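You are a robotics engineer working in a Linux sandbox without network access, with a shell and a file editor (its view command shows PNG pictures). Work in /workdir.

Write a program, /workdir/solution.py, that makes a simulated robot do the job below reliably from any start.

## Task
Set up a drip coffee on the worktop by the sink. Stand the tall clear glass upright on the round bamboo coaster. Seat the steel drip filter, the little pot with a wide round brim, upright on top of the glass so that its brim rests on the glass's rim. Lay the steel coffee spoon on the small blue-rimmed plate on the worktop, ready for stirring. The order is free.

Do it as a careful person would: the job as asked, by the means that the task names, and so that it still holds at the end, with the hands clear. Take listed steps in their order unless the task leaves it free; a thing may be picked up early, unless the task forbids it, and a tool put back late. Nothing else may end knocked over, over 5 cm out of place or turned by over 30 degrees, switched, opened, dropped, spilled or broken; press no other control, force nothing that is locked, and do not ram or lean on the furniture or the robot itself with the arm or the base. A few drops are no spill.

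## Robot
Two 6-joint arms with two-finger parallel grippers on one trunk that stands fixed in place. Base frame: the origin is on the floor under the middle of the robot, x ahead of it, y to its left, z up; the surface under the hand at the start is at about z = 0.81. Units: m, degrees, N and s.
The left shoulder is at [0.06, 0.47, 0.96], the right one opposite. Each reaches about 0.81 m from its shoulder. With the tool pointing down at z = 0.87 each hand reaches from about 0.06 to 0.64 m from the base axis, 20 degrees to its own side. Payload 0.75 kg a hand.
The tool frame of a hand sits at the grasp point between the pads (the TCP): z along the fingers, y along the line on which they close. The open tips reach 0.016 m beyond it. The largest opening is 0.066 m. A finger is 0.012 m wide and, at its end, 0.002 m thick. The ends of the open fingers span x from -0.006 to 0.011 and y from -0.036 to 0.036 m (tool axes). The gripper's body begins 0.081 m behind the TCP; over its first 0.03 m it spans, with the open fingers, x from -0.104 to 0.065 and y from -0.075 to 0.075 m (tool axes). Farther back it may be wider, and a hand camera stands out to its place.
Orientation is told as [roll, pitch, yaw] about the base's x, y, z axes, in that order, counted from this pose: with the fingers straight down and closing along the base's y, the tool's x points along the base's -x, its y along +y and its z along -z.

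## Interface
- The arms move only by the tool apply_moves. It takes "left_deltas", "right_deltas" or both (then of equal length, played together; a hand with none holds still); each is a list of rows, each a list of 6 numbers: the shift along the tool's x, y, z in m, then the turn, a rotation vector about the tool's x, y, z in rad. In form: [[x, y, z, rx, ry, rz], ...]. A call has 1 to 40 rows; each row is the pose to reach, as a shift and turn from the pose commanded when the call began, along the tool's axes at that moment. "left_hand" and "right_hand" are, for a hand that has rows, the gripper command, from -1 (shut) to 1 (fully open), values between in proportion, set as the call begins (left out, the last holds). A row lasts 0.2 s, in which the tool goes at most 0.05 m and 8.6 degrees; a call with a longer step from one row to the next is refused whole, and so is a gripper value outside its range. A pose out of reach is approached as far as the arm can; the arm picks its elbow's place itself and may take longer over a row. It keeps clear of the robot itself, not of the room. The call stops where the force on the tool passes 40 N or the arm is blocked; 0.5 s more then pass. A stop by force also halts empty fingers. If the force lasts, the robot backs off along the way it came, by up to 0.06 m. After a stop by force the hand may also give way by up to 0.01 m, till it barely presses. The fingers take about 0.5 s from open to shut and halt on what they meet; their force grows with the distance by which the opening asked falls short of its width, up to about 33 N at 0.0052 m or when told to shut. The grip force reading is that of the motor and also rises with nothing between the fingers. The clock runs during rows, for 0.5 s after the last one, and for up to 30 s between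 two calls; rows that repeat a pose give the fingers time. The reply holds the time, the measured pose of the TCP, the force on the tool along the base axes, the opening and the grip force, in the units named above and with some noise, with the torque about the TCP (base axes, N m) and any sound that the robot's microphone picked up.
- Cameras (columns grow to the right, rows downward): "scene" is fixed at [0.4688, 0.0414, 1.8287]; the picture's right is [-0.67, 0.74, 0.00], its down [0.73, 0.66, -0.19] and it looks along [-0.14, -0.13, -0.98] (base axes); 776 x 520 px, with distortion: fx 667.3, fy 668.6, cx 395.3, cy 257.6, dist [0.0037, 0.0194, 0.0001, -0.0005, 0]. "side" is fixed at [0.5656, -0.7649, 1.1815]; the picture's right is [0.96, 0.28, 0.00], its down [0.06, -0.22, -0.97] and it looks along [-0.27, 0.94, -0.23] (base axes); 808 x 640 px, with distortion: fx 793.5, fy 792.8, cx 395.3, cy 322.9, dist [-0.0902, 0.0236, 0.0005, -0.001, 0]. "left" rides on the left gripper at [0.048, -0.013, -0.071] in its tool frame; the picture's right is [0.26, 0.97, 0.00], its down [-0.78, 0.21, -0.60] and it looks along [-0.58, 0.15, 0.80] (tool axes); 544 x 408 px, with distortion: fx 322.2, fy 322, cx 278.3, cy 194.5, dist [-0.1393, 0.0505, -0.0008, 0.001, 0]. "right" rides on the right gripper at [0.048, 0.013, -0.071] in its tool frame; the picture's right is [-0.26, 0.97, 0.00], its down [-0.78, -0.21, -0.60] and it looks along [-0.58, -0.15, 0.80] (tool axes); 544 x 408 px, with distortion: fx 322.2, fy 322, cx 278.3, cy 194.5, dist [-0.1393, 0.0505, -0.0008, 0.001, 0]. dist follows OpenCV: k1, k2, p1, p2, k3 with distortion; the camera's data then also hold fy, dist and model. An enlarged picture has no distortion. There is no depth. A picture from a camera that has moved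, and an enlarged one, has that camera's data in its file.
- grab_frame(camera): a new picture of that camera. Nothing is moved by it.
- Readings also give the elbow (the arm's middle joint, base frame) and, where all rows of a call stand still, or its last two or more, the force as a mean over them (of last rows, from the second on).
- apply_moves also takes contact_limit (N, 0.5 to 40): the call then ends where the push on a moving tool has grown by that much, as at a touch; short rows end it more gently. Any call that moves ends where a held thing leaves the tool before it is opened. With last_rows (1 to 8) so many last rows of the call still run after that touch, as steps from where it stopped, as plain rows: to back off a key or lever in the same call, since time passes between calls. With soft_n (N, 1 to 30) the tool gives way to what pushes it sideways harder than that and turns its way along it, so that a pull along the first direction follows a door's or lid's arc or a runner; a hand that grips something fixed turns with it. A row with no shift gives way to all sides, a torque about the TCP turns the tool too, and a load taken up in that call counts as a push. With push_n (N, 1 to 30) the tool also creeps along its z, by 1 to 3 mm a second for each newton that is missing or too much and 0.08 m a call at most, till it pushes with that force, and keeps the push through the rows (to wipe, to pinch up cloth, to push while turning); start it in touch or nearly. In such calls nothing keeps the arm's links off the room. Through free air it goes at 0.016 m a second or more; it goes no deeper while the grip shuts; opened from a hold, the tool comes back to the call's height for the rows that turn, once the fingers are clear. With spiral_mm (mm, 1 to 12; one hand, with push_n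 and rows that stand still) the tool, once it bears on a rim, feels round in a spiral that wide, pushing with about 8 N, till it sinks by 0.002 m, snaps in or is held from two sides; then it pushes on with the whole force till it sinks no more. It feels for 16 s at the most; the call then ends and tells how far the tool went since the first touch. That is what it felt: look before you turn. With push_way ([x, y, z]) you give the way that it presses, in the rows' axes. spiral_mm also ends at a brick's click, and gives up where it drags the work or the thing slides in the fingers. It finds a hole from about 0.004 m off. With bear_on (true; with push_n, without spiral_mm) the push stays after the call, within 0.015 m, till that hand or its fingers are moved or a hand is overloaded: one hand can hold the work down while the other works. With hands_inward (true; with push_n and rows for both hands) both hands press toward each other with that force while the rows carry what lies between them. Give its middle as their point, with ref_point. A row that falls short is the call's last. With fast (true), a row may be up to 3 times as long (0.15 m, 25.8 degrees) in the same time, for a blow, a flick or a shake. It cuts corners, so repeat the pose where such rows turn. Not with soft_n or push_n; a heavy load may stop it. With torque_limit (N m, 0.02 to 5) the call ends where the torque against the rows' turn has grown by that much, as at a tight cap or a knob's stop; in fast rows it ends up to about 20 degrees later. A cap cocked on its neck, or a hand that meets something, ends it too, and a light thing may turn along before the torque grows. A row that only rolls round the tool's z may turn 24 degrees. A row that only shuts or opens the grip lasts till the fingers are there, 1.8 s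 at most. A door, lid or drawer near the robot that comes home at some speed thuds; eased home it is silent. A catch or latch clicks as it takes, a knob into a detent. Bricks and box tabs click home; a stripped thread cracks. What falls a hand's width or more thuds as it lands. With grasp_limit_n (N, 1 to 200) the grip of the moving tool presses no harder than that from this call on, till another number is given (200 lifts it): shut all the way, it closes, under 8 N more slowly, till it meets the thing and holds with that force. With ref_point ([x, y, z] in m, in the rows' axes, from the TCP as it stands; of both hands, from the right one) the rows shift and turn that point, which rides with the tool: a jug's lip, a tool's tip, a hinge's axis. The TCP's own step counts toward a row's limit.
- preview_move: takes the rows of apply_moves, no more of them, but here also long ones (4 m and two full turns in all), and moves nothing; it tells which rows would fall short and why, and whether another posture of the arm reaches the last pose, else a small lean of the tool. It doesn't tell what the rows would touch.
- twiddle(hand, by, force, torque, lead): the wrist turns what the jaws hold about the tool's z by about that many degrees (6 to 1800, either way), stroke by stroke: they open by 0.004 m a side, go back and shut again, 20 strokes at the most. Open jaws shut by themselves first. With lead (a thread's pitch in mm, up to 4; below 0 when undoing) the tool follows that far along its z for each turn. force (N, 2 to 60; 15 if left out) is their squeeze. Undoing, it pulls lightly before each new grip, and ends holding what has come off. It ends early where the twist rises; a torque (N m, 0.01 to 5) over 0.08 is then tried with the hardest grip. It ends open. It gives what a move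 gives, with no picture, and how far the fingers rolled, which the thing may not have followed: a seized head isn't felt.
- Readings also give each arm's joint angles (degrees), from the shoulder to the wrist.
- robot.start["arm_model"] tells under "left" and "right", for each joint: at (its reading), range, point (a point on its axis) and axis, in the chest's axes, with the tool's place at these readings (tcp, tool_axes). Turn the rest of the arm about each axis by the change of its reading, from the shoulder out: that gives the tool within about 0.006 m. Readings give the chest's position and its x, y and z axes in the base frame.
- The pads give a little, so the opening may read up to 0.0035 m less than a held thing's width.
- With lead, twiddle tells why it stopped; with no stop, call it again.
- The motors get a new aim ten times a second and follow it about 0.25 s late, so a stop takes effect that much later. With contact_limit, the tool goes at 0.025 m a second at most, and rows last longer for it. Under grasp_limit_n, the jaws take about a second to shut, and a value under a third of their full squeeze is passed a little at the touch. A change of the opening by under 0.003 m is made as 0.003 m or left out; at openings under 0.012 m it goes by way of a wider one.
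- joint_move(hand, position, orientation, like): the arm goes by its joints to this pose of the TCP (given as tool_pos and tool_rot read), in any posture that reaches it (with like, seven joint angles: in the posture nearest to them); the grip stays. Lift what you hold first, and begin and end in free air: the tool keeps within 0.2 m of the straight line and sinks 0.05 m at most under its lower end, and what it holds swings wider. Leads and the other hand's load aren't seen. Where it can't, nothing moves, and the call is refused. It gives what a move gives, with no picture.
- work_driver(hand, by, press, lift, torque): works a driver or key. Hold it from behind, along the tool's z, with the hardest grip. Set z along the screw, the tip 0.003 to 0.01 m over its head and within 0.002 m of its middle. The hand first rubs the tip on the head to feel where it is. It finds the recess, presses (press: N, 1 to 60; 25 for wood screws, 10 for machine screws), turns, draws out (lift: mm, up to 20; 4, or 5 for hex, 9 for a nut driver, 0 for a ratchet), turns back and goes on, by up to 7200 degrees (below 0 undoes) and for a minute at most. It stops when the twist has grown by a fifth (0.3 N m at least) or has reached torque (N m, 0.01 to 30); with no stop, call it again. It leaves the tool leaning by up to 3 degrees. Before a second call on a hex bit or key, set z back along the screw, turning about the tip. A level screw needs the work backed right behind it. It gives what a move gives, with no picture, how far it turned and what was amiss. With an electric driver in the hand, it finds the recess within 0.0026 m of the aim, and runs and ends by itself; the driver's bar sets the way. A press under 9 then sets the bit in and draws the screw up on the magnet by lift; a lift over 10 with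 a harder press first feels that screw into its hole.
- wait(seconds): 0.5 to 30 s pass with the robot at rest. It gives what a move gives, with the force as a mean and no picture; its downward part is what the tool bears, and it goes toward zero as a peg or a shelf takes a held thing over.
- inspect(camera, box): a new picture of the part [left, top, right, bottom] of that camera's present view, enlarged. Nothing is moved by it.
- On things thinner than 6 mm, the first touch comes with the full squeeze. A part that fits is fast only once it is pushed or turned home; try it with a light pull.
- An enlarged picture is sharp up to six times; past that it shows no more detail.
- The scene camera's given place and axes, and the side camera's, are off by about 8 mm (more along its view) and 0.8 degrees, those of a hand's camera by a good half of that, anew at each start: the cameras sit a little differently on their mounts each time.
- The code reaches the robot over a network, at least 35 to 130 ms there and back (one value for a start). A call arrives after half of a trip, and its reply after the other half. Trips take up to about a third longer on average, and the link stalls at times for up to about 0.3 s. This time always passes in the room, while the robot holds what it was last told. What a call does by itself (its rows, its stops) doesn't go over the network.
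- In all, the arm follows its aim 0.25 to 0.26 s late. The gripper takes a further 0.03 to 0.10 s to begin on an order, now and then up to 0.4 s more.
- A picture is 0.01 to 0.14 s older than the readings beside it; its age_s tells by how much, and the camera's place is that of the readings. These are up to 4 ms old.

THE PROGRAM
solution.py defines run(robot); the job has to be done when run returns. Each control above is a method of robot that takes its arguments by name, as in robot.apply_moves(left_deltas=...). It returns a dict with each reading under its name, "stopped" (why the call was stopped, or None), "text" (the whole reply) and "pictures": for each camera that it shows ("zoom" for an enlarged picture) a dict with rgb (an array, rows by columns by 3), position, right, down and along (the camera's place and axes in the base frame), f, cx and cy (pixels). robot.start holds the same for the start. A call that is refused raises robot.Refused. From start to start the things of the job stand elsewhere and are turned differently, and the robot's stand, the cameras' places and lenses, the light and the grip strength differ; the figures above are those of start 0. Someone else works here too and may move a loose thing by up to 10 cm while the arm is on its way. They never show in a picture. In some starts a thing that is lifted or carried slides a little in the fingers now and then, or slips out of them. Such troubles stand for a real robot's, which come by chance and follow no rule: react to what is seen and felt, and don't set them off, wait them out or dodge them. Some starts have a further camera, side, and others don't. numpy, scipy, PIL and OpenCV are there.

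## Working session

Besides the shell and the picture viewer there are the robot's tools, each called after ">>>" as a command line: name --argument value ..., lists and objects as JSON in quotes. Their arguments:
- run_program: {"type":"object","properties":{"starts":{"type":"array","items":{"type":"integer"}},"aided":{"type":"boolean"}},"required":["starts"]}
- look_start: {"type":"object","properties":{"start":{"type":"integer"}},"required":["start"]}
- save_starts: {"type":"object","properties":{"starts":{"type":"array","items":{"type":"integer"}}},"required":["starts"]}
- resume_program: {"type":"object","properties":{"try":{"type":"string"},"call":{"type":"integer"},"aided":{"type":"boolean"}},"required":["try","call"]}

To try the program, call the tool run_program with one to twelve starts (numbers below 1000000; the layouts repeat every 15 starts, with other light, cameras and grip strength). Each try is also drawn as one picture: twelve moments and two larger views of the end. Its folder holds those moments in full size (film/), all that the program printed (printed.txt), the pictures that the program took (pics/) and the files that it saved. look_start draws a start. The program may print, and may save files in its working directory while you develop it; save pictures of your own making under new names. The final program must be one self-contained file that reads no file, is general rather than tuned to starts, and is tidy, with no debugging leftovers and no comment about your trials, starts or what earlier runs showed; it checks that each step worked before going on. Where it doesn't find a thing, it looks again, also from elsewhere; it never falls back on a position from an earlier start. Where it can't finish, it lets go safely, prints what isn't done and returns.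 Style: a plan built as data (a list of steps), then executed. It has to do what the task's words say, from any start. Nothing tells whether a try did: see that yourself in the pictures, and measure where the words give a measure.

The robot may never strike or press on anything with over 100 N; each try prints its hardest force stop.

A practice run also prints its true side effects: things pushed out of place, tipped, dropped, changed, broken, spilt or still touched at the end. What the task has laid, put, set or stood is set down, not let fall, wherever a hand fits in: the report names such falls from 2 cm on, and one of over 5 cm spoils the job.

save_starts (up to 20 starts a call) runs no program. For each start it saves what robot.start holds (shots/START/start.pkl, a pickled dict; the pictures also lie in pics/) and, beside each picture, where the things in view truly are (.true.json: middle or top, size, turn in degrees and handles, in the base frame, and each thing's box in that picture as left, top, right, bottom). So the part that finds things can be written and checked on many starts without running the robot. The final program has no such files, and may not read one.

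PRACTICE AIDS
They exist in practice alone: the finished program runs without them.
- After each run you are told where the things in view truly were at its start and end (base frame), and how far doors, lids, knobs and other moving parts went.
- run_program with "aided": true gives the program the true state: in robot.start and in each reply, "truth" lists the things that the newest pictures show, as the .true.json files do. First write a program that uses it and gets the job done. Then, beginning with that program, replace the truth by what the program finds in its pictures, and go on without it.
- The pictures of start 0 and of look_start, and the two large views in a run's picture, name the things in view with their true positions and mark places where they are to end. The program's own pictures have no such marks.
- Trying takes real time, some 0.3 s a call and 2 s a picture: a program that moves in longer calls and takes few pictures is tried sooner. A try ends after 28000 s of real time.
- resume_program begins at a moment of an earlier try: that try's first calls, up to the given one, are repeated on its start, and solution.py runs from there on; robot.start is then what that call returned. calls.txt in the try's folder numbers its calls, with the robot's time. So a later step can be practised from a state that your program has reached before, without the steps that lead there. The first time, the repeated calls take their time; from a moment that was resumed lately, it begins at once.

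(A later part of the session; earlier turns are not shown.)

```bash
cd /workdir; grep -v '^\.\.\.' runs/013_start44/printed.txt | cut -c1-220; sed -n 60,80p runs/013_start44/calls.txt | cut -c1-250
```

```text
[  6   7.1s] search scene plate   [582.4 265.8 821.5] lean [0. 0.] v=0.7083 | -true [9.4 4.8 0.5] tilt 0
[  7   7.1s] found       plate   [581.6 266.2 821.5] lean [0. 0.] v=0.8267 | -true [8.6 5.2 0.5] tilt 0
[  7   7.1s] search scene coaster [328.3  40.7 813. ] lean [0. 0.] v=0.5363 | -true [8.3 3.7 0. ] tilt 0
[  8   7.1s] found       coaster [327.7  44.5 813. ] lean [0. 0.] v=0.7536 | -true [7.7 7.5 0. ] tilt 0
[  8   7.1s] search scene filter  [305.2 155.9 843. ] lean [0. 0.] v=0.6906 | -true [7.2 6.9 0. ] tilt 0
[  9   7.1s] found       filter  [306.4 156.  843. ] lean [0. 0.] v=0.6802 | -true [8.4 7.  0. ] tilt 0
[  9   7.1s] search scene glass   [553.4 -29.2 867.5] lean [0. 0.] v=0.4421 | -true [ 4.4  2.8 -0.5] tilt 0
[ 10   7.1s] found       glass   [553.6 -28.2 867.5] lean [0. 0.] v=0.3668 | -true [ 4.6  3.8 -0.5] tilt 0
[ 10   7.1s] search scene spoon   [417.6 167.3 815. ] lean [0. 0.] v=0.772 | -true [7.6 6.3 0. ] tilt 0
[ 11   7.1s] found       spoon   [417.9 167.9 815. ] lean [-0. -0.] v=0.8382 | -true [7.9 6.9 0. ] tilt 0
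[ 11   7.1s] grasp right glass   [553.6 -28.2 867.5] lean [0. 0.] v=[60.    50.    40.21   0.035  0.065  0.117] | -true [ 4.6  3.8 -0.5] tilt 0
[ 14  24.2s] confirm     coaster [327.7  43.1 813. ] lean [0. 0.] v=0.6959 | -true [7.7 6.1 0. ] tilt 0 | sh [11.6 21.   8.6] tw [ 2.  -4.8  2.3]
[ 16  32.4s] pick sees   glass   [555.1 -28.3 867.5] lean [0. 0.] v=0.342 | -true [ 6.1  3.7 -0.5] tilt 0 | sh [ 4.9  6.9 -1.1] tw [-1.5 -2.5  2.3]
   >> MOVED glass call 17 apply_moves [0.549, -0.032, 0.868] -> [0.591, -0.09, 0.868] tilt 0 last seen at call 16
[ 18  35.0s] pick sees   glass   [549.6 -28.2 867.5] lean [0. 0.] v=0.1133 | -true [-41.4  61.8  -0.5] tilt 0 | sh [ 5.2  6.8 -1.6] tw [-1.5 -2.4  2.4]
Setback: the glass is not where it was seen
[ 21  49.7s] search scene plate   [582.4 265.8 821.5] lean [0. 0.] v=0.7068 | -true [9.4 4.8 0.5] tilt 0
[ 22  49.7s] found       plate   [581.6 266.2 821.5] lean [0. 0.] v=0.8264 | -true [8.6 5.2 0.5] tilt 0
[ 22  49.7s] search scene coaster [328.3  40.7 813. ] lean [0. 0.] v=0.5353 | -true [8.3 3.7 0. ] tilt 0
[ 23  49.7s] found       coaster [327.7  44.5 813. ] lean [0. 0.] v=0.7532 | -true [7.7 7.5 0. ] tilt 0
[ 23  49.7s] search scene filter  [305.2 156.  843. ] lean [0. 0.] v=0.6897 | -true [7.2 7.  0. ] tilt 0
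[ 24  49.7s] found       filter  [306.4 156.  843. ] lean [0. 0.] v=0.6805 | -true [8.4 7.  0. ] tilt 0
[ 24  49.7s] search scene glass   [595.8 -87.3 867.5] lean [0. 0.] v=0.3651 | -true [ 4.8  2.7 -0.5] tilt 0
[ 25  49.7s] found       glass   [595.3 -86.7 867.5] lean [0. 0.] v=0.3527 | -true [ 4.3  3.3 -0.5] tilt 0
[ 25  49.7s] search scene spoon   [417.6 167.3 815. ] lean [0. 0.] v=0.7712 | -true [ 7.6  6.3 -0. ] tilt 0
[ 26  49.7s] found       spoon   [418.  167.8 815. ] lean [0. 0.] v=0.8373 | -true [ 8.   6.8 -0. ] tilt 0
[ 26  49.7s] grasp right glass   [595.3 -86.7 867.5] lean [0. 0.] v=[60.    50.    35.251  0.035  0.06   0.108] | -true [ 4.3  3.3 -0.5] tilt 0
[ 29  62.7s] confirm     coaster [327.3  42.6 813. ] lean [0. 0.] v=0.7162 | -true [7.3 5.6 0. ] tilt 0 | sh [12.1 20.1  5.7] tw [ 2.2 -4.7  2.5]
[ 31  70.3s] pick sees   glass   [597.  -86.4 867.5] lean [0. 0.] v=0.4484 | -true [ 6.   3.6 -0.5] tilt 0 | sh [ 5.1  6.6 -1.4] tw [-1.4 -2.2  2.5]
[ 33  72.8s] pick sees   glass   [597.9 -86.  867.5] lean [0. 0.] v=0.4366 | -true [ 6.9  4.  -0.5] tilt 0 | sh [ 5.1  6.2 -1.2] tw [-1.5 -2.1  2.5]
[ 34  76.5s] at grasp    glass   [598.4 -86.1 869.4] lean [-0.1 -0. ] v=0.0019 | -true [7.4 3.9 1.4] tilt 0
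[ 35  78.4s] shut        glass   [599.2 -86.  869.8] lean [-0.3 -0. ] v=0.0065 | -true [9.2 6.  1.8] tilt 1
[ 37  79.8s] held        glass   [594.9 -86.1 873.3] lean [-0.4 -1.6] v=[ 0.4064  0.0065 -0.0025  0.0334 -2.3322  0.    ] | -true [ 7.9  3.9 -0.7] tilt 2 | sh [ 5.2  6.5 -1.4] tw [-1.4 -2.1  2.6]
[ 38  79.8s] confirm     coaster [327.1  42.6 813. ] lean [0. 0.] v=0.7082 | -true [7.1 5.6 0. ] tilt 0 | sh [12.1 20.1  5.7] tw [ 2.2 -4.7  2.5]
[ 38  79.8s] route       glass   [521.3 -51.  885.5] lean [0. 0.] v=[0.018 0.018 0.018 0.018 0.018 0.018 0.018 0.018 0.018 0.033 0.033] | -true [-66.7  39.   10.5] tilt 2
[ 40  83.8s] held        glass   [558.2 -69.9 879.5] lean [ 0.8 -0. ] v=[ 0.4184  0.0061  0.0001  0.177  -0.4827 -0.    ] | -true [ 7.2  4.1 -0.5] tilt 1 | sh [ 5.4  6.5 -1.1] tw [-1.4 -2.1  2.6]
[ 42  88.1s] held        glass   [473.5 -25.8 868.8] lean [-1.   1.1] v=[ 0.3967  0.0024 -0.0211 -1.5363  0.9876 -0.    ] | -true [4.5 4.2 0.8] tilt 1 | sh [ 5.5  7.3 -0.9] tw [-1.4 -2.1  2.7]
Setback: the glass is sliding out of the fingers
[ 43  88.1s] held        glass   [475.7 -25.8 867.9] lean [-1.8  1.2] v=[ 0.4293  0.0024 -0.001  -0.717  -0.4271  0.    ] | -true [ 7.7  4.2 -0.1] tilt 1 | sh [ 5.6  7.4 -0.8] tw [-1.4 -2.1  2.7]
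[ 44  93.5s] down        glass   [475.3 -23.8 869.2] lean [-0.1 -0.3] v=0.001 | -true [8.3 4.2 0.2] tilt 2
PLACED down gl [147 -65  56] t2
[ 45  94.7s] down        glass   [473.9 -21.2 867.2] lean [-0.2 -0.7] v=0.004 | -true [ 7.9  4.8 -0.8] tilt 1
[ 51 112.3s] still       glass   [299.2  58.5 873.5] lean [0. 0.] v=0.0478 | -true [-166.8   84.5    5.5] tilt 0
PLACED still gl [146 -63  55] t0
[ 51 112.3s] search scene plate   [581.2 266.8 821.5] lean [0. 0.] v=0.7067 | -true [8.2 5.8 0.5] tilt 0
[ 52 112.3s] found       plate   [581.6 266.2 821.5] lean [0. 0.] v=0.8266 | -true [8.6 5.2 0.5] tilt 0
[ 52 112.3s] search scene coaster [327.   46.7 813. ] lean [0. 0.] v=0.5404 | -true [7.  9.7 0. ] tilt 0
[ 53 112.3s] found       coaster [327.7  44.6 813. ] lean [0. 0.] v=0.7505 | -true [7.7 7.6 0. ] tilt 0
[ 53 112.3s] search scene filter  [305.2 155.9 843. ] lean [0. 0.] v=0.691 | -true [7.2 6.9 0. ] tilt 0
[ 54 112.3s] found       filter  [306.4 156.  843. ] lean [0. 0.] v=0.6804 | -true [8.4 7.  0. ] tilt 0
[ 54 112.3s] search scene glass   [471.  -21.2 867.5] lean [0. 0.] v=0.5469 | -true [ 5.   4.8 -0.5] tilt 0
[ 55 112.3s] found       glass   [472.4 -20.8 867.5] lean [0. 0.] v=0.3549 | -true [ 6.4  5.2 -0.5] tilt 0
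[ 55 112.3s] search scene spoon   [417.6 167.3 815. ] lean [0. 0.] v=0.771 | -true [7.6 6.3 0. ] tilt 0
[ 56 112.3s] found       spoon   [418.  167.8 815. ] lean [0. 0.] v=0.8373 | -true [8.  6.8 0. ] tilt 0
[ 56 112.3s] grasp left  spoon   [418.  167.8 815. ] lean [0. 0.] v=[-85.236 -30.     20.      0.      0.182   0.126] | -true [8.  6.8 0. ] tilt 0
[ 59 126.2s] confirm     plate   [580.2 265.5 821.5] lean [0. 0.] v=0.8197 | -true [7.2 4.5 0.5] tilt 0 | sh [ 6.   6.7 -0.7] tw [-0.7 -1.7  2.7]
[ 61 134.6s] pick sees   spoon   [417.8 168.5 815. ] lean [0. 0.] v=0.8272 | -true [7.8 7.5 0. ] tilt 0 | sh [-0.7 21.8  6.6] tw [ 1.5 -4.4  1.2]
[ 64 138.8s] pick sees   spoon   [418.  168.9 815. ] lean [0. 0.] v=0.7966 | -true [8.  7.9 0. ] tilt 0 | sh [-1.2 20.7  7.6] tw [ 1.3 -4.4  0.9]
[ 69 145.7s] at grasp    spoon   [419.5 169.5 824.7] lean [-0.5  0.6] v=0.0095 | -true [9.5 8.5 9.7] tilt 0
   !! call 70 apply_moves ['stops so far: 1, the hardest at 60 N', 'stopped in row 1 (left hand): the force on the tool passed its limit at 60 N (the readings are from after the stop); the commanded pose is now the mea']
Setback: the left arm stopped in row 1 (left hand): the force on the tool passed its limit at 60 N (the readings are from after the stop); the commanded pose is now the measured one
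[ 71 146.6s] held        spoon   [416.4 174.7 822.4] lean [-0.3 -3.6] v=[ 0.5931  0.0245 -0.0018  0.      4.2592  1.8188] | -true [ 4.4 16.7  7.4] tilt 0 | sh [-2.4 20.8  7.2] tw [ 1.3 -4.5  0.8]
[ 72 150.4s] down        spoon   [417.6 173.8 825. ] lean [-0.6  0.4] v=0.001 | -true [ 5.6 15.8 10. ] tilt 0
PLACED down sp [-161 -103   -6] t0
[ 73 152.1s] down        spoon   [418.  173.7 825.3] lean [-0.6  0.6] v=0.004 | -true [ 6.  15.7 10.3] tilt 0
[ 79 168.6s] still       glass   [301.5  57.3 873.5] lean [0. 0.] v=0.0413 | -true [-164.5   83.3    5.5] tilt 0
[ 79 168.6s] search scene plate   [582.4 265.9 821.5] lean [0. 0.] v=0.7077 | -true [9.4 4.9 0.5] tilt 0
[ 80 168.6s] found       plate   [581.6 266.2 821.5] lean [0. 0.] v=0.8266 | -true [8.6 5.2 0.5] tilt 0
[ 80 168.6s] search scene coaster [328.3  40.7 813. ] lean [0. 0.] v=0.538 | -true [8.3 3.7 0. ] tilt 0
[ 81 168.6s] found       coaster [327.7  44.5 813. ] lean [0. 0.] v=0.7528 | -true [7.7 7.5 0. ] tilt 0
[ 81 168.6s] search scene filter  [305.2 155.9 843. ] lean [0. 0.] v=0.6901 | -true [7.2 6.9 0. ] tilt 0
[ 82 168.6s] found       filter  [306.4 156.  843. ] lean [0. 0.] v=0.6806 | -true [8.4 7.  0. ] tilt 0
[ 82 168.6s] search scene glass   [471.  -21.1 867.5] lean [0. 0.] v=0.547 | -true [ 5.   4.9 -0.5] tilt 0
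[ 83 168.6s] found       glass   [472.4 -20.8 867.5] lean [0. 0.] v=0.3531 | -true [ 6.4  5.2 -0.5] tilt 0
[ 83 168.6s] search scene spoon   [419.1 164.  815. ] lean [0. 0.] v=0.7788 | -true [7.1 6.  0. ] tilt 0
[ 84 168.6s] found       spoon   [419.7 165.2 815. ] lean [-0. -0.] v=0.8381 | -true [ 7.7  7.2 -0. ] tilt 0
[ 84 168.6s] grasp left  spoon   [419.7 165.2 815. ] lean [-0. -0.] v=[-84.929 -30.     20.      0.      0.168   0.113] | -true [ 7.7  7.2 -0. ] tilt 0
[ 87 182.2s] confirm     plate   [580.2 265.3 821.5] lean [0. 0.] v=0.8328 | -true [7.2 4.3 0.5] tilt 0 | sh [ 6.3  6.6 -0.9] tw [-0.8 -1.7  2.7]
[ 89 190.7s] pick sees   spoon   [419.6 166.  815. ] lean [-0. -0.] v=0.743 | -true [7.6 8.  0. ] tilt 0 | sh [-1.3 19.6  7.1] tw [ 1.2 -4.5  1.2]
[ 91 193.7s] pick sees   spoon   [419.4 166.  815. ] lean [-0. -0.] v=0.7688 | -true [7.4 8.  0. ] tilt 0 | sh [ 3.5  3.8 -1.9] tw [ 1.2 -4.4  1.3]
[ 93 197.5s] at grasp    spoon   [419.1 167.2 814.5] lean [ 0.4 -0.3] v=0.0012 | -true [ 7.1  9.2 -0.5] tilt 0
[ 94 199.3s] shut        spoon   [419.7 167.2 814.6] lean [ 0.2 -0.2] v=0.0058 | -true [ 7.7  9.2 -0.4] tilt 0
[ 96 200.7s] held        spoon   [418.7 161.3 829.1] lean [ 0.4 -0.9] v=[ 0.4669  0.0058 -0.0009  0.      0.7696 -0.284 ] | -true [ 7.7  5.3 -0.9] tilt 0 | sh [ 4.   4.2 -1.3] tw [ 1.3 -4.4  1.2]
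[ 97 200.7s] confirm     plate   [580.4 265.4 821.5] lean [0. 0.] v=0.8077 | -true [7.4 4.4 0.5] tilt 0 | sh [ 6.3  6.6 -0.9] tw [-0.8 -1.7  2.7]
[ 97 200.7s] route       spoon   [469.4 183.3 833. ] lean [0. 0.] v=[0.018 0.018 0.018 0.018 0.018 0.018 0.018 0.041 0.041 0.041 0.041] | -true [58.4 28.3  2. ] tilt 0
[ 99 204.8s] held        spoon   [470.5 178.7 838. ] lean [-1.1  2.1] v=[ 0.5338  0.0058 -0.0003 -0.     -1.5901 -0.2813] | -true [ 9.5  4.7 -1. ] tilt 2 | sh [3.1 2.3 2.1] tw [ 0.6 -4.3  0.8]
[101 208.8s] held        spoon   [580.2 262.6 857.5] lean [-1.   0.9] v=[ 0.5828  0.0058 -0.0005 -0.     -1.2806 -0.1052] | -true [10.2  5.6 -1.5] tilt 0 | sh [3.8 0.3 4.4] tw [ 0.5 -4.5  0.4]
[102 208.8s] confirm     plate   [580.  265.2 821.5] lean [0. 0.] v=0.815 | -true [7.  4.2 0.5] tilt 0 | sh [ 6.3  6.6 -0.9] tw [-0.8 -1.7  2.7]
[104 211.0s] watch held  spoon   [580.2 269.6 849.5] lean [ 1.3 -0.6] v=0.4328 | -true [ 9.2  9.6 -1.5] tilt 2
[105 211.0s] held        spoon   [581.6 265.3 848.4] lean [-0.2  0.2] v=[ 0.5514  0.0058 -0.0007  0.     -0.1526  0.031 ] | -true [10.6  5.3 -2.6] tilt 2 | sh [3.8 0.2 4.7] tw [ 0.6 -4.5  0.4]
[107 213.2s] watch held  spoon   [582.4 261.9 843.1] lean [-0.4  0.2] v=0.4131 | -true [ 8.4  6.9 -2.9] tilt 1
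[108 213.2s] held        spoon   [585.1 260.1 844.2] lean [-1.3  0.6] v=[ 0.5631  0.0058  0.0006 -0.     -0.8722 -0.3895] | -true [11.1  5.1 -1.8] tilt 1 | sh [ 3.8 -0.1  4.7] tw [ 0.5 -4.5  0.3]
[111 217.8s] down        spoon   [580.5 264.7 833.1] lean [ 0.5 -0.1] v=0.001 | -true [10.5  4.7 -0.9] tilt 3
[117 232.8s] still       spoon   [566.4 268.5 835. ] lean [0. 0.] v=0.51 | -true [9.4 4.5 5. ] tilt 6
PLACED still sp [-16   3   9] t6
[118 232.8s] still       glass   [310.2  33.6 873.5] lean [0. 0.] v=0.0178 | -true [-155.8   59.6    5.5] tilt 0
[118 232.8s] search scene coaster [327.1  46.7 813. ] lean [0. 0.] v=0.542 | -true [7.1 9.7 0. ] tilt 0
[119 232.8s] found       coaster [327.7  44.5 813. ] lean [0. 0.] v=0.7509 | -true [7.7 7.5 0. ] tilt 0
[119 232.8s] search scene filter  [305.2 155.9 843. ] lean [0. 0.] v=0.6919 | -true [7.2 6.9 0. ] tilt 0
[120 232.8s] found       filter  [306.4 156.  843. ] lean [0. 0.] v=0.68 | -true [8.4 7.  0. ] tilt 0
[120 232.8s] search scene glass   [471.  -21.1 867.5] lean [0. 0.] v=0.5472 | -true [ 5.   4.9 -0.5] tilt 0
[121 232.8s] found       glass   [472.  -20.1 867.5] lean [0. 0.] v=0.3546 | -true [ 6.   5.9 -0.5] tilt 0
[121 232.8s] grasp right glass   [472.  -20.1 867.5] lean [0. 0.] v=[70.    60.    25.376  0.034  0.078  0.088] | -true [ 6.   5.9 -0.5] tilt 0
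[124 246.0s] confirm     coaster [327.3  43.  813. ] lean [0. 0.] v=0.689 | -true [7.3 6.  0. ] tilt 0 | sh [ 6.9  4.7 -3.7] tw [ 2.1 -4.8  2.6]
[126 253.9s] pick sees   glass   [472.6 -20.7 867.5] lean [0. 0.] v=0.4157 | -true [ 6.6  5.3 -0.5] tilt 0 | sh [ 6.6  6.5 -1. ] tw [-0.9 -1.8  2.9]
[129 257.6s] pick sees   glass   [472.7 -20.4 867.5] lean [0. 0.] v=0.4035 | -true [ 6.7  5.6 -0.5] tilt 0 | sh [ 6.1  6.6 -1.2] tw [-0.9 -1.9  2.9]
[130 261.2s] at grasp    glass   [470.7 -21.2 866.5] lean [0.1 0.2] v=0.0024 | -true [ 4.7  4.8 -1.5] tilt 0
[131 263.0s] shut        glass   [470.5 -20.1 866.1] lean [0.1 0.1] v=0.0054 | -true [ 3.5  1.9 -4.9] tilt 7
[133 264.6s] held        glass   [473.3 -16.9 886.4] lean [-6.2 -0. ] v=[ 0.4078  0.0054  0.0057 -6.5305 -2.6838  0.    ] | -true [5.3 5.1 0.4] tilt 7 | sh [ 5.9  6.9 -1.3] tw [-0.9 -1.9  2.8]
[134 264.6s] confirm     coaster [327.2  43.4 813. ] lean [0. 0.] v=0.6942 | -true [7.2 6.4 0. ] tilt 0 | sh [ 6.9  4.7 -3.7] tw [ 2.1 -4.8  2.6]
[134 264.6s] route       glass   [433.4  13.1 885.5] lean [0. 0.] v=[0.019 0.018 0.018 0.018 0.018 0.018 0.033 0.033 0.033 0.033 0.033] | -true [-34.6  34.1  -1.5] tilt 7
[136 269.3s] held        glass   [432.4  10.4 886.2] lean [-0.6  0.3] v=[ 0.416   0.0054  0.0006 -0.7216 -0.1739 -0.    ] | -true [6.4 5.4 1.2] tilt 0 | sh [ 6.3  7.  -1.5] tw [-0.7 -1.8  2.9]
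[138 273.7s] held        glass   [328.4  43.9 901. ] lean [0.4 0.1] v=[ 0.3913  0.0054 -0.0001  0.4013  0.3461  0.    ] | -true [5.4 5.9 1. ] tilt 0 | sh [ 6.1  7.9 -1.4] tw [-0.7 -2.   2.9]
[139 273.7s] confirm     coaster [327.2  43.4 813. ] lean [0. 0.] v=0.6441 | -true [7.2 6.4 0. ] tilt 0 | sh [ 6.9  4.7 -3.7] tw [ 2.1 -4.8  2.6]
[143 279.2s] watch held  glass   [330.4  45.2 886.9] lean [ 0.  -0.6] v=0.4526 | -true [7.4 8.2 0.9] tilt 0
[144 279.2s] held        glass   [328.2  42.3 887.2] lean [-0.  -0.3] v=[ 0.397   0.0054  0.0001  0.1735 -0.1771  0.0001] | -true [5.2 5.3 1.2] tilt 0 | sh [ 6.   7.5 -1.3] tw [-0.6 -2.   3. ]
[146 283.2s] watch held  glass   [327.7  42.  883.6] lean [ 0.1 -0.6] v=0.4537 | -true [6.7 8.  1.6] tilt 0
[147 283.2s] held        glass   [325.7  39.6 884.1] lean [-0.1 -0.3] v=[ 0.411   0.0054  0.0001 -0.1032 -0.0887 -0.0005] | -true [4.7 5.6 2.1] tilt 0 | sh [ 6.3  7.5 -1.5] tw [-0.6 -1.9  3. ]
[152 291.9s] down        glass   [325.1  40.6 875.2] lean [0.  0.2] v=0.001 | -true [5.1 5.6 1.2] tilt 0
PLACED down gl [ 0 -2 61] t0
[158 310.5s] still       spoon   [566.4 268.5 835. ] lean [-0. -0.] v=0.5109 | -true [9.4 4.5 5. ] tilt 6
[159 310.5s] still       glass   [325.7  40.7 873.5] lean [0. 0.] v=0.5288 | -true [ 5.7  5.7 -0.5] tilt 0
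PLACED still gl [ 0 -2 61] t0
[159 310.5s] search scene filter  [305.2 155.9 843. ] lean [0. 0.] v=0.691 | -true [7.2 6.9 0. ] tilt 0
[160 310.5s] found       filter  [306.4 156.  843. ] lean [0. 0.] v=0.6815 | -true [8.4 7.  0. ] tilt 0
[160 310.5s] grasp left  filter  [306.4 156.  843. ] lean [0. 0.] v=[-30.    -50.     20.215  -0.029   0.24    0.111] | -true [8.4 7.  0. ] tilt 0
[163 320.5s] confirm     glass   [324.4  42.5 873.5] lean [0. 0.] v=0.53 | -true [ 4.4  7.5 -0.5] tilt 0 | sh [ 5.8  6.4 -1.8] tw [-0.2 -1.6  2.7]
[165 327.4s] pick sees   filter  [305.9 156.  843. ] lean [0. 0.] v=0.7364 | -true [7.9 7.  0. ] tilt 0 | sh [-3.2 -6.9  5.1] tw [-3.1 -3.2 -0.3]
[167 329.8s] pick sees   filter  [306. 156. 843.] lean [0. 0.] v=0.7308 | -true [8. 7. 0.] tilt 0 | sh [-4.  -8.2  4.6] tw [-3.3 -3.1 -0.8]
[168 333.6s] at grasp    filter  [307.1 156.2 842.9] lean [0.1 0.3] v=0.0013 | -true [ 9.1  7.2 -0.1] tilt 0
[169 335.5s] shut        filter  [307.8 155.9 842.9] lean [-0.   0.1] v=0.0041 | -true [ 8.8  9.9 -0.1] tilt 0
[171 336.9s] held        filter  [305.8 154.5 861.9] lean [0.1 0.7] v=[ 0.4463  0.0041 -0.0004 -0.7862 -0.286   0.    ] | -true [ 8.8  7.5 -1.1] tilt 1 | sh [-4.9 -8.6  4.7] tw [-3.4 -2.9 -1.1]
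[172 336.9s] confirm     glass   [324.1  42.6 873.5] lean [0. 0.] v=0.6267 | -true [ 4.1  7.6 -0.5] tilt 0 | sh [ 5.8  6.4 -1.8] tw [-0.2 -1.6  2.7]
[172 336.9s] route       filter  [315.1 188.3 879.8] lean [0. 0.] v=[0.019 0.018 0.018 0.018 0.021 0.037 0.067 0.111 0.148 0.148 0.148] | -true [18.1 41.3 16.8] tilt 1
[174 341.2s] held        filter  [317.9 190.4 879.9] lean [-0.8 -0.7] v=[ 0.4555  0.0041  0.0004  0.2432 -0.2905  0.    ] | -true [ 8.9  7.4 -0.1] tilt 1 | sh [-1.7 -6.3  4.7] tw [-2.7 -3.6 -0.5]
[176 346.9s] held        filter  [321.7  41.1 988.9] lean [-0.3  0.2] v=[ 0.4967  0.0041 -0.0003 -0.179   0.1803  0.    ] | -true [ 7.7  6.1 -2.1] tilt 1 | sh [-4.2 -7.5  2.4] tw [-2.8 -3.8  0.9]
[177 346.9s] confirm     glass   [324.   42.3 873.5] lean [0. 0.] v=0.5273 | -true [ 4.   7.3 -0.5] tilt 0 | sh [ 5.8  6.4 -1.8] tw [-0.2 -1.6  2.7]
[180 351.2s] watch held  filter  [323.6  41.6 974.4] lean [-0.2 -0.1] v=0.462 | -true [6.6 5.6 0.4] tilt 0
[181 351.2s] held        filter  [325.   42.5 972.2] lean [ 0.1 -0.1] v=[ 0.4959  0.0041  0.     -0.0191 -0.0833 -0.    ] | -true [ 8.   6.5 -1.8] tilt 0 | sh [-4.  -6.9  2.7] tw [-2.7 -3.8  0.8]
[183 354.5s] watch held  filter  [324.9  41.7 970.5] lean [-0.4  0.3] v=0.4686 | -true [6.9 6.7 0.5] tilt 0
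[184 354.5s] held        filter  [326.2  42.1 968.1] lean [-0.2  0.1] v=[ 0.4899  0.0041 -0.      0.1036  0.0807 -0.    ] | -true [ 8.2  7.1 -1.9] tilt 0 | sh [-3.9 -6.9  2.7] tw [-2.7 -3.7  0.8]
[185 358.0s] down        filter  [326.7  41.4 958.7] lean [-0.   0.1] v=0.001 | -true [ 7.7  6.4 -1.3] tilt 0
PLACED down fi [-1  0 86] t0
[191 374.6s] still       filter  [326.9  43.3 960. ] lean [-0.1 -0.4] v=0.706 | -true [ 6.9  6.3 -0. ] tilt 0
PLACED still fi [ 0  2 86] t0
[192 374.6s] still       spoon   [566.4 268.5 835. ] lean [-0. -0.] v=0.5072 | -true [9.4 4.5 5. ] tilt 6
glass on the coaster: done
spoon on the plate: done
filter on the glass: done
60 134.6 s apply_moves
61 134.7 s grab_frame
62 137.5 s apply_moves
63 138.8 s apply_moves
64 138.9 s grab_frame
65 141.3 s apply_moves
66 142.4 s apply_moves
67 143.4 s apply_moves
68 144.4 s apply_moves
69 145.7 s apply_moves
70 146.6 s apply_moves
71 146.7 s grab_frame
72 150.4 s apply_moves
73 152.1 s apply_moves
74 153.7 s apply_moves
75 155.5 s apply_moves
76 162.8 s apply_moves
77 168.6 s apply_moves
78 168.8 s grab_frame
79 168.9 s inspect
80 170.5 s inspect
```

```bash
cd /workdir; grep -v '^\.\.\.' runs/013_start36/printed.txt | grep -v 'search\|found ' | cut -c1-200; ls shots | head -70 | tr '\n' ' '; cat dev/bench.py
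```

```text
[ 11   8.0s] grasp right glass   [ 572.4 -166.6  867.5] lean [0. 0.] v=[60.    70.    20.48   0.034  0.07   0.126] | -true [ 3.4  0.4 -0.5] tilt 0
[ 14  23.6s] confirm     coaster [348.7 -28.9 813. ] lean [0. 0.] v=0.767 | -true [ 1.7 -1.9  0. ] tilt 0 | sh [0.5 2.8 1. ] tw [-0.4  2.1  1. ]
   >> MOVED glass call 15 apply_moves [0.569, -0.167, 0.868] -> [0.555, -0.222, 0.868] tilt 0 last seen at call 14
[ 16  29.9s] pick sees   glass   [ 573.1 -161.9  867.5] lean [0. 0.] v=0.0292 | -true [18.1 63.1 -0.5] tilt 0 | sh [1.1 3.  3.1] tw [ 2.6 -1.6 -0.2]
Setback: the glass is not where it was seen
   >> MOVED glass call 17 apply_moves [0.555, -0.225, 0.868] -> [0.548, -0.255, 0.868] tilt 0 last seen at call 16
[ 24  43.0s] grasp right glass   [ 551.5 -255.5  867.5] lean [0. 0.] v=[60.    90.     6.723  0.034  0.081  0.084] | -true [ 3.5 -0.5 -0.5] tilt 0
[ 27  56.3s] confirm     coaster [348.8 -28.7 813. ] lean [0. 0.] v=0.758 | -true [ 1.8 -1.7  0. ] tilt 0 | sh [0.9 3.2 0.5] tw [-0.2  2.2  1.2]
[ 29  62.2s] pick sees   glass   [ 551.2 -254.4  867.5] lean [0. 0.] v=0.4751 | -true [ 3.2  0.6 -0.5] tilt 0 | sh [0.9 3.9 0.5] tw [ 2.6 -1.6  0.2]
[ 31  64.4s] pick sees   glass   [ 551.2 -254.6  867.5] lean [0. 0.] v=0.4488 | -true [ 3.2  0.4 -0.5] tilt 0 | sh [1.5 3.8 0.9] tw [ 2.6 -1.6  0.2]
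[ 32  68.0s] at grasp    glass   [ 550.8 -254.7  868.2] lean [-0.1 -0.1] v=0.0009 | -true [2.8 0.3 0.2] tilt 0
[ 33  70.0s] shut        glass   [ 551.4 -255.4  867.5] lean [-0.2  0.2] v=0.0048 | -true [ 4.4 -0.4 -0.5] tilt 1
[ 35  71.4s] held        glass   [ 549.6 -254.2  880.5] lean [ 0.5 -0.4] v=[ 0.4802  0.0048  0.0011  0.308  -0.5986 -0.    ] | -true [ 3.6 -0.2  0.5] tilt 0 | sh [1.5 3.3 1.1] tw [ 2.5 -1.5 -0.1]
[ 36  71.4s] confirm     coaster [348.7 -29.1 813. ] lean [0. 0.] v=0.7376 | -true [ 1.7 -2.1  0. ] tilt 0 | sh [0.9 3.2 0.5] tw [-0.2  2.2  1.2]
[ 36  71.4s] route       glass   [ 509.  -201.3  885.5] lean [0. 0.] v=[0.018 0.018 0.018 0.018 0.018 0.018 0.044 0.069 0.069 0.033 0.033] | -true [-38.   52.7   4.5] tilt 0
[ 38  74.8s] held        glass   [ 534.5 -232.9  883.1] lean [0.7 0.3] v=[0.5115 0.0048 0.0001 0.1934 0.4221 0.    ] | -true [3.5 0.1 1.1] tilt 0 | sh [1.  3.6 0.8] tw [ 2.6 -1.5 -0.2]
[ 40  79.4s] held        glass   [ 467.8 -155.   935.9] lean [ 0.4 -0.3] v=[ 0.521   0.0048 -0.0006 -0.0258 -0.1312  0.    ] | -true [ 3.8 -0.  -0.1] tilt 0 | sh [-0.5  4.1  1.3] tw [ 2.8 -1.   0.1]
[ 42  84.5s] held        glass   [347.1 -28.9 901.3] lean [ 0.9 -0. ] v=[ 0.504   0.0048  0.0001 -0.2049 -0.0736 -0.    ] | -true [ 3.1 -0.9  0.3] tilt 1 | sh [-2.8  4.   0.9] tw [2.9 0.  0.1]
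[ 43  84.5s] confirm     coaster [348.9 -28.7 813. ] lean [0. 0.] v=0.7155 | -true [ 1.9 -1.7  0. ] tilt 0 | sh [0.9 3.2 0.5] tw [-0.2  2.2  1.2]
[ 45  87.4s] watch held  glass   [348.6 -24.  890.3] lean [0.2 0. ] v=0.3927 | -true [4.6 3.  3.3] tilt 0
[ 46  87.4s] held        glass   [346.9 -28.3 886.7] lean [0.2 0.1] v=[ 0.4784  0.0048 -0.0002  0.0538  0.11    0.    ] | -true [ 2.9 -1.3  0.7] tilt 0 | sh [-3.   4.4  0.7] tw [ 2.9 -0.   0. ]
[ 48  91.3s] watch held  glass   [351.3 -26.4 886.2] lean [-0.1  0.4] v=0.4229 | -true [4.3 3.6 3.2] tilt 0
[ 49  91.3s] held        glass   [350.1 -30.7 883.1] lean [ 0.1 -0.1] v=[ 0.4648  0.0048 -0.0003  0.3598 -0.0168 -0.0014] | -true [ 3.1 -0.7  0.1] tilt 0 | sh [-2.8  4.2  0.9] tw [ 2.9 -0.   0. ]
[ 51  96.5s] down        glass   [348.2 -29.2 874. ] lean [-0.1 -0.2] v=0.001 | -true [ 3.2 -1.2 -0. ] tilt 0
PLACED down gl [-2 -1 61] t0
[ 57 115.1s] still       glass   [347.7 -29.1 873.5] lean [0. 0.] v=0.4911 | -true [ 2.7 -1.1 -0.5] tilt 0
PLACED still gl [-2 -1 61] t0
[ 60 115.1s] grasp left  spoon   [308.6 247.9 815. ] lean [-0.  0.] v=[-105.105  -60.       5.       0.       0.269    0.088] | -true [ 0.6 -1.1 -0. ] tilt 0
[ 63 126.0s] confirm     plate   [520.7 231.2 821.5] lean [0. 0.] v=0.8306 | -true [-1.3  0.2  0.5] tilt 0 | sh [-4.   3.7  2.3] tw [ 2.8 -0.1  0.5]
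[ 65 134.5s] pick sees   spoon   [307.2 242.1 815. ] lean [-0.  0.] v=0.8366 | -true [-0.8 -6.9 -0. ] tilt 0 | sh [-0.9 -8.7 -6.7] tw [-0.1  2.3  2.4]
[ 67 136.7s] pick sees   spoon   [307.5 242.9 815. ] lean [-0.  0.] v=0.8126 | -true [-0.5 -6.1  0. ] tilt 0 | sh [-0.9 -8.7 -6.7] tw [-0.1  2.3  2.4]
[ 70 140.6s] at grasp    spoon   [307.  243.4 815.2] lean [ 0.2 -0.1] v=0.0006 | -true [-1.  -5.6  0.2] tilt 0
[ 71 142.4s] shut        spoon   [306.3 244.  814.2] lean [0.5 0. ] v=0.0 | -true [-1.7 -5.  -0.8] tilt 0
Setback: the spoon is not in the fingers
[ 78 160.7s] still       glass   [347.7 -29.1 873.5] lean [0. 0.] v=0.4927 | -true [ 2.7 -1.1 -0.5] tilt 0
[ 81 160.7s] grasp left  spoon   [308.6 247.9 815. ] lean [0. 0.] v=[-105.086  -60.       5.       0.       0.274    0.09 ] | -true [ 0.6 -1.1  0. ] tilt 0
[ 84 171.4s] confirm     plate   [520.8 231.3 821.5] lean [0. 0.] v=0.8344 | -true [-1.2  0.3  0.5] tilt 0 | sh [-3.7  3.9  2.2] tw [ 2.8 -0.1  0.5]
[ 86 179.9s] pick sees   spoon   [307.7 242.1 815. ] lean [-0.  0.] v=0.8411 | -true [-0.3 -6.9  0. ] tilt 0 | sh [-0.8 -8.9 -6.4] tw [-0.1  2.2  2.3]
[ 88 182.1s] pick sees   spoon   [307.4 242.8 815. ] lean [-0.  0.] v=0.7854 | -true [-0.6 -6.2  0. ] tilt 0 | sh [-0.8 -8.9 -6.4] tw [-0.1  2.2  2.3]
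[ 90 184.9s] at grasp    spoon   [307.7 242.3 815.2] lean [-0.1 -0. ] v=0.0005 | -true [-0.3 -6.7  0.2] tilt 0
[ 91 186.7s] shut        spoon   [306.8 242.5 814.1] lean [-0.1  0.2] v=0.0 | -true [-1.2 -6.5 -0.9] tilt 0
Setback: the spoon is not in the fingers
[ 98 205.0s] still       glass   [347.7 -29.1 873.5] lean [0. 0.] v=0.4916 | -true [ 2.7 -1.1 -0.5] tilt 0
[101 205.0s] grasp left  filter  [303.5  96.3 843. ] lean [0. 0.] v=[-60.    -70.     25.168  -0.03    0.238   0.079] | -true [ 1.5 -1.7  0. ] tilt 0
[104 216.0s] confirm     glass   [346.5 -25.9 873.5] lean [0. 0.] v=0.5002 | -true [ 1.5  2.1 -0.5] tilt 0 | sh [2.6 2.  2.3] tw [ 2.6 -1.6 -0.3]
[106 223.1s] pick sees   filter  [303.   97.4 843. ] lean [0. 0.] v=0.6934 | -true [ 1.  -0.6  0. ] tilt 0 | sh [ 3.5  3.8 -1.6] tw [0.6 2.5 1.9]
[109 226.5s] pick sees   filter  [303.   97.1 843. ] lean [0. 0.] v=0.7246 | -true [ 1.  -0.9  0. ] tilt 0 | sh [ 4.5  4.3 -1.5] tw [0.7 2.5 2.1]
[110 230.3s] at grasp    filter  [301.3  96.6 843.3] lean [-0.5  0.3] v=0.0018 | -true [-0.7 -2.4  0.3] tilt 0
[111 232.1s] shut        filter  [301.4  95.9 843.8] lean [-0.3  0.5] v=0.0048 | -true [ 3.4 -1.1 -0.2] tilt 1
[113 233.4s] held        filter  [300.4  99.6 854.3] lean [ 1.3 -0.1] v=[ 0.5179  0.0048 -0.0007 -0.8554 -0.2388 -0.    ] | -true [ 0.4 -0.4 -0.7] tilt 1 | sh [ 4.5  4.3 -1.5] tw [0.7 2.5 2.1]
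[114 233.4s] confirm     glass   [346.8 -26.3 873.5] lean [0. 0.] v=0.4659 | -true [ 1.8  1.7 -0.5] tilt 0 | sh [2.6 2.  2.3] tw [ 2.6 -1.6 -0.3]
[114 233.4s] route       filter  [323.1  96.9 919. ] lean [0. 0.] v=[0.018 0.028 0.037 0.039 0.054 0.076 0.107 0.148 0.148 0.148 0.148] | -true [23.1 -3.1 63. ] tilt 1
[116 237.6s] held        filter  [322.1  96.7 918.9] lean [-0.5 -0.1] v=[ 0.5265  0.0048  0.0003  0.0473 -0.2524 -0.    ] | -true [ 1.1 -0.3 -0.1] tilt 1 | sh [ 4.2  3.8 -1.9] tw [0.6 2.5 2. ]
[118 242.9s] held        filter  [350.  -22.1 987.8] lean [ 0.4 -0.5] v=[ 0.4434  0.0048  0.0001  0.0546 -0.1506 -0.    ] | -true [ 2.  -0.1 -0.2] tilt 1 | sh [ 5.2  4.4 -1.5] tw [0.7 2.4 1.5]
[119 242.9s] confirm     glass   [346.3 -27.7 873.5] lean [0. 0.] v=0.4932 | -true [ 1.3  0.3 -0.5] tilt 0 | sh [2.6 2.  2.3] tw [ 2.6 -1.6 -0.3]
[122 246.9s] watch held  filter  [346.4 -26.8 974.7] lean [-0.4  0. ] v=0.5483 | -true [ 1.4 -1.8  0.7] tilt 0
[123 246.9s] held        filter  [347.3 -25.4 973.1] lean [-0.2 -0.1] v=[ 0.4335  0.0048 -0.0001 -0.0203  0.0567  0.    ] | -true [ 2.3 -0.4 -0.9] tilt 0 | sh [ 5.6  4.8 -1.7] tw [0.7 2.4 1.5]
[125 249.7s] watch held  filter  [346.1 -28.5 968.8] lean [0.  0.4] v=0.5511 | -true [ 1.1 -1.5  0.8] tilt 0
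[126 249.7s] held        filter  [347.1 -27.4 967.4] lean [0.3 0.2] v=[ 0.4309  0.0048  0.0001 -0.0026 -0.0579  0.    ] | -true [ 2.1 -0.4 -0.6] tilt 0 | sh [ 5.6  4.8 -1.5] tw [0.7 2.4 1.5]
[129 255.0s] down        filter  [347.1 -27.7 960.1] lean [-0.1  0.5] v=0.001 | -true [ 2.1 -0.7 -0.9] tilt 1
PLACED down fi [ 0  1 88] t1
[135 271.8s] still       filter  [348.1 -24.3 960. ] lean [-0.1 -0.5] v=0.7083 | -true [ 2.1 -1.3 -0. ] tilt 0
PLACED still fi [ 1  6 86] t0
[137 271.8s] grasp left  spoon   [308.6 247.9 815. ] lean [0. 0.] v=[-105.107  -60.       5.       0.       0.274    0.093] | -true [ 0.6 -1.1 -0. ] tilt 0
[140 282.3s] confirm     plate   [520.6 230.  821.5] lean [0. 0.] v=0.8363 | -true [-1.4 -1.   0.5] tilt 0 | sh [-1.3  3.1  2.9] tw [ 2.9 -0.8 -0. ]
[142 290.9s] pick sees   spoon   [308.3 248.9 815. ] lean [0. 0.] v=0.8589 | -true [ 0.3 -0.1 -0. ] tilt 0 | sh [ 0.8  2.1 -0.1] tw [0.3 2.2 2.3]
[144 293.2s] pick sees   spoon   [308.4 249.2 815. ] lean [ 0. -0.] v=0.8471 | -true [ 0.4  0.2 -0. ] tilt 0 | sh [0.9 2.7 0.4] tw [0.4 2.2 2.4]
[146 296.2s] at grasp    spoon   [307.6 249.  814.4] lean [0.1 0.1] v=0.001 | -true [-0.4 -0.  -0.6] tilt 0
[147 298.0s] shut        spoon   [307.4 249.1 814.1] lean [0.1 0.1] v=0.005 | -true [-0.6  0.1 -0.9] tilt 0
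[149 299.6s] held        spoon   [309.1 245.8 831. ] lean [-0.2  0.8] v=[ 0.7175  0.005  -0.0012 -0.     -0.4434 -0.0107] | -true [ 0.1 -3.2 -3. ] tilt 1 | sh [ 0.9  2.3 -0.3] tw [0.3 2.2 2.4]
[150 299.6s] confirm     plate   [520.2 229.7 821.5] lean [0. 0.] v=0.8484 | -true [-1.8 -1.3  0.5] tilt 0 | sh [-1.3  3.1  2.9] tw [ 2.9 -0.8 -0. ]
[150 299.6s] route       spoon   [354.8 237.9 833. ] lean [0. 0.] v=[0.018 0.018 0.018 0.018 0.018 0.018 0.018 0.019 0.041 0.041 0.041] | -true [ 45.8 -10.1  -1. ] tilt 1
[152 302.9s] held        spoon   [356.  236.1 834.1] lean [-0.1 -0.8] v=[ 0.7227  0.005  -0.0004 -0.      0.7049  0.2901] | -true [ 1.  -2.9 -2.9] tilt 1 | sh [1.3 3.8 0.2] tw [0.3 2.3 2.3]
[154 307.2s] held        spoon   [519.4 231.7 854.3] lean [-0.6  1.4] v=[ 0.7347  0.005  -0.0005 -0.     -0.8115 -0.1113] | -true [ 2.4 -1.3 -2.7] tilt 1 | sh [0.9 4.7 0.1] tw [-0.4  2.4  2. ]
[155 307.2s] confirm     plate   [520.2 229.6 821.5] lean [0. 0.] v=0.8278 | -true [-1.8 -1.4  0.5] tilt 0 | sh [-1.3  3.1  2.9] tw [ 2.9 -0.8 -0. ]
[158 310.0s] watch held  spoon   [515.9 232.  850.4] lean [ 1.1 -0.7] v=0.4927 | -true [-2.1  1.   1.4] tilt 1
[159 310.0s] held        spoon   [521.2 228.6 844.4] lean [ 0.1 -0. ] v=[ 0.6946  0.005  -0.0017  0.     -0.0008 -0.1402] | -true [ 3.2 -2.4 -4.6] tilt 1 | sh [ 0.7  5.  -0.1] tw [-0.4  2.4  2. ]
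[161 311.8s] watch held  spoon   [524.4 230.  841.1] lean [ 0.8 -0.8] v=0.4194 | -true [ 2.4  1.  -1.9] tilt 0
[162 311.8s] held        spoon   [524.8 227.3 837.2] lean [-0.6  1. ] v=[ 0.7233  0.005  -0.001  -0.     -1.0054  0.1021] | -true [ 2.8 -1.7 -5.8] tilt 0 | sh [ 0.8  5.  -0.1] tw [-0.3  2.3  2. ]
[167 318.0s] down        spoon   [520.8 227.4 830.2] lean [-0.1  0.1] v=0.001 | -true [ 2.8 -1.6 -5.8] tilt 1
PLACED down sp [-4 -2 15] t1
[173 333.5s] still       filter  [348.1 -24.3 960. ] lean [-0.1 -0.4] v=0.7076 | -true [ 2.1 -1.3 -0. ] tilt 0
[174 333.5s] still       spoon   [509.5 237.9 835. ] lean [0. 0.] v=0.4925 | -true [ 1.5 -5.1  5. ] tilt 6
PLACED still sp [-14  12   9] t6
glass on the coaster: done
spoon on the plate: done
filter on the glass: done
0 1 10 11 12 13 14 15 16 17 18 19 2 20 21 22 23 24 25 26 27 28 29 3 30 31 32 33 34 35 36 37 38 39 4 40 41 42 43 44 45 46 47 48 49 5 50 51 52 53 54 55 56 57 58 59 6 7 8 9 import sys,pickle,os,numpy as np,cv2
sys.path.insert(0,'/workdir/dev')
from sol import *
np.set_printoptions(suppress=True,linewidth=220,precision=1)
import glob,json
def pictures(run):
    calls=[l.split() for l in open(f'/workdir/runs/{run}/calls.txt') if l[0].isdigit()]
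    idx=[int(c[0]) for c in calls if c[3] in('grab_frame','inspect')]
    files=[f for f in sorted(glob.glob(f'/workdir/runs/{run}/pics/*.png'),key=lambda f:int(os.path.basename(f).split('_')[0])) if not os.path.basename(f).startswith('000')]
    assert len(idx)==len(files),(len(idx),len(files))
    return dict(zip(idx,files))
def pic(f):
    d=json.load(open(f[:-4]+'.json')); d['rgb']=cv2.imread(f)[...,::-1]; return d
def load(run):
    p=f'/workdir/runs/{run}/cases.pkl'
    if not os.path.exists(p): p=f'/workdir/dev/rp/{run}/cases.pkl'
    cases=pickle.load(open(p,'rb')); P=pictures(run)
    for c in cases:
        c['file']=P[max(i for i in P if i<=c['call'])]; c['run']=run
    return P,cases
def view_of(c,masked=True):
    v=View(pic(c['file'])).placed(c['view_pose'])
    if masked: v.clear=np.unpackbits(c['clear'])[:v.clear.size].reshape(v.clear.shape).astype(np.float32)
    return v
def draw(view,name,pose,path,col=(0,255,255),im=None):
    if im is None: im=np.clip(view.rgb[...,::-1]*(0.6+0.4*view.clear[...,None]),0,255).astype(np.uint8).copy()
    for u in view.project(view.contour(name,pose)):
        if np.abs(u).max()<3000: cv2.circle(im,tuple(np.round(u*8).astype(int)),8,col,-1,cv2.LINE_AA,3)
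    if path: cv2.imwrite(path,im)
    return im
def err(name,pose,t):
    if t is None: return 'no truth'
    mid=pose[:3,3]+pose[:3,2]*SHAPES[name].height/2
    return f"-true {(mid-t['centre'])*1000} lean {pose[:2,2]/DEG} |{lean_of(pose)/DEG:.1f}| true {t['tilt']}"
```

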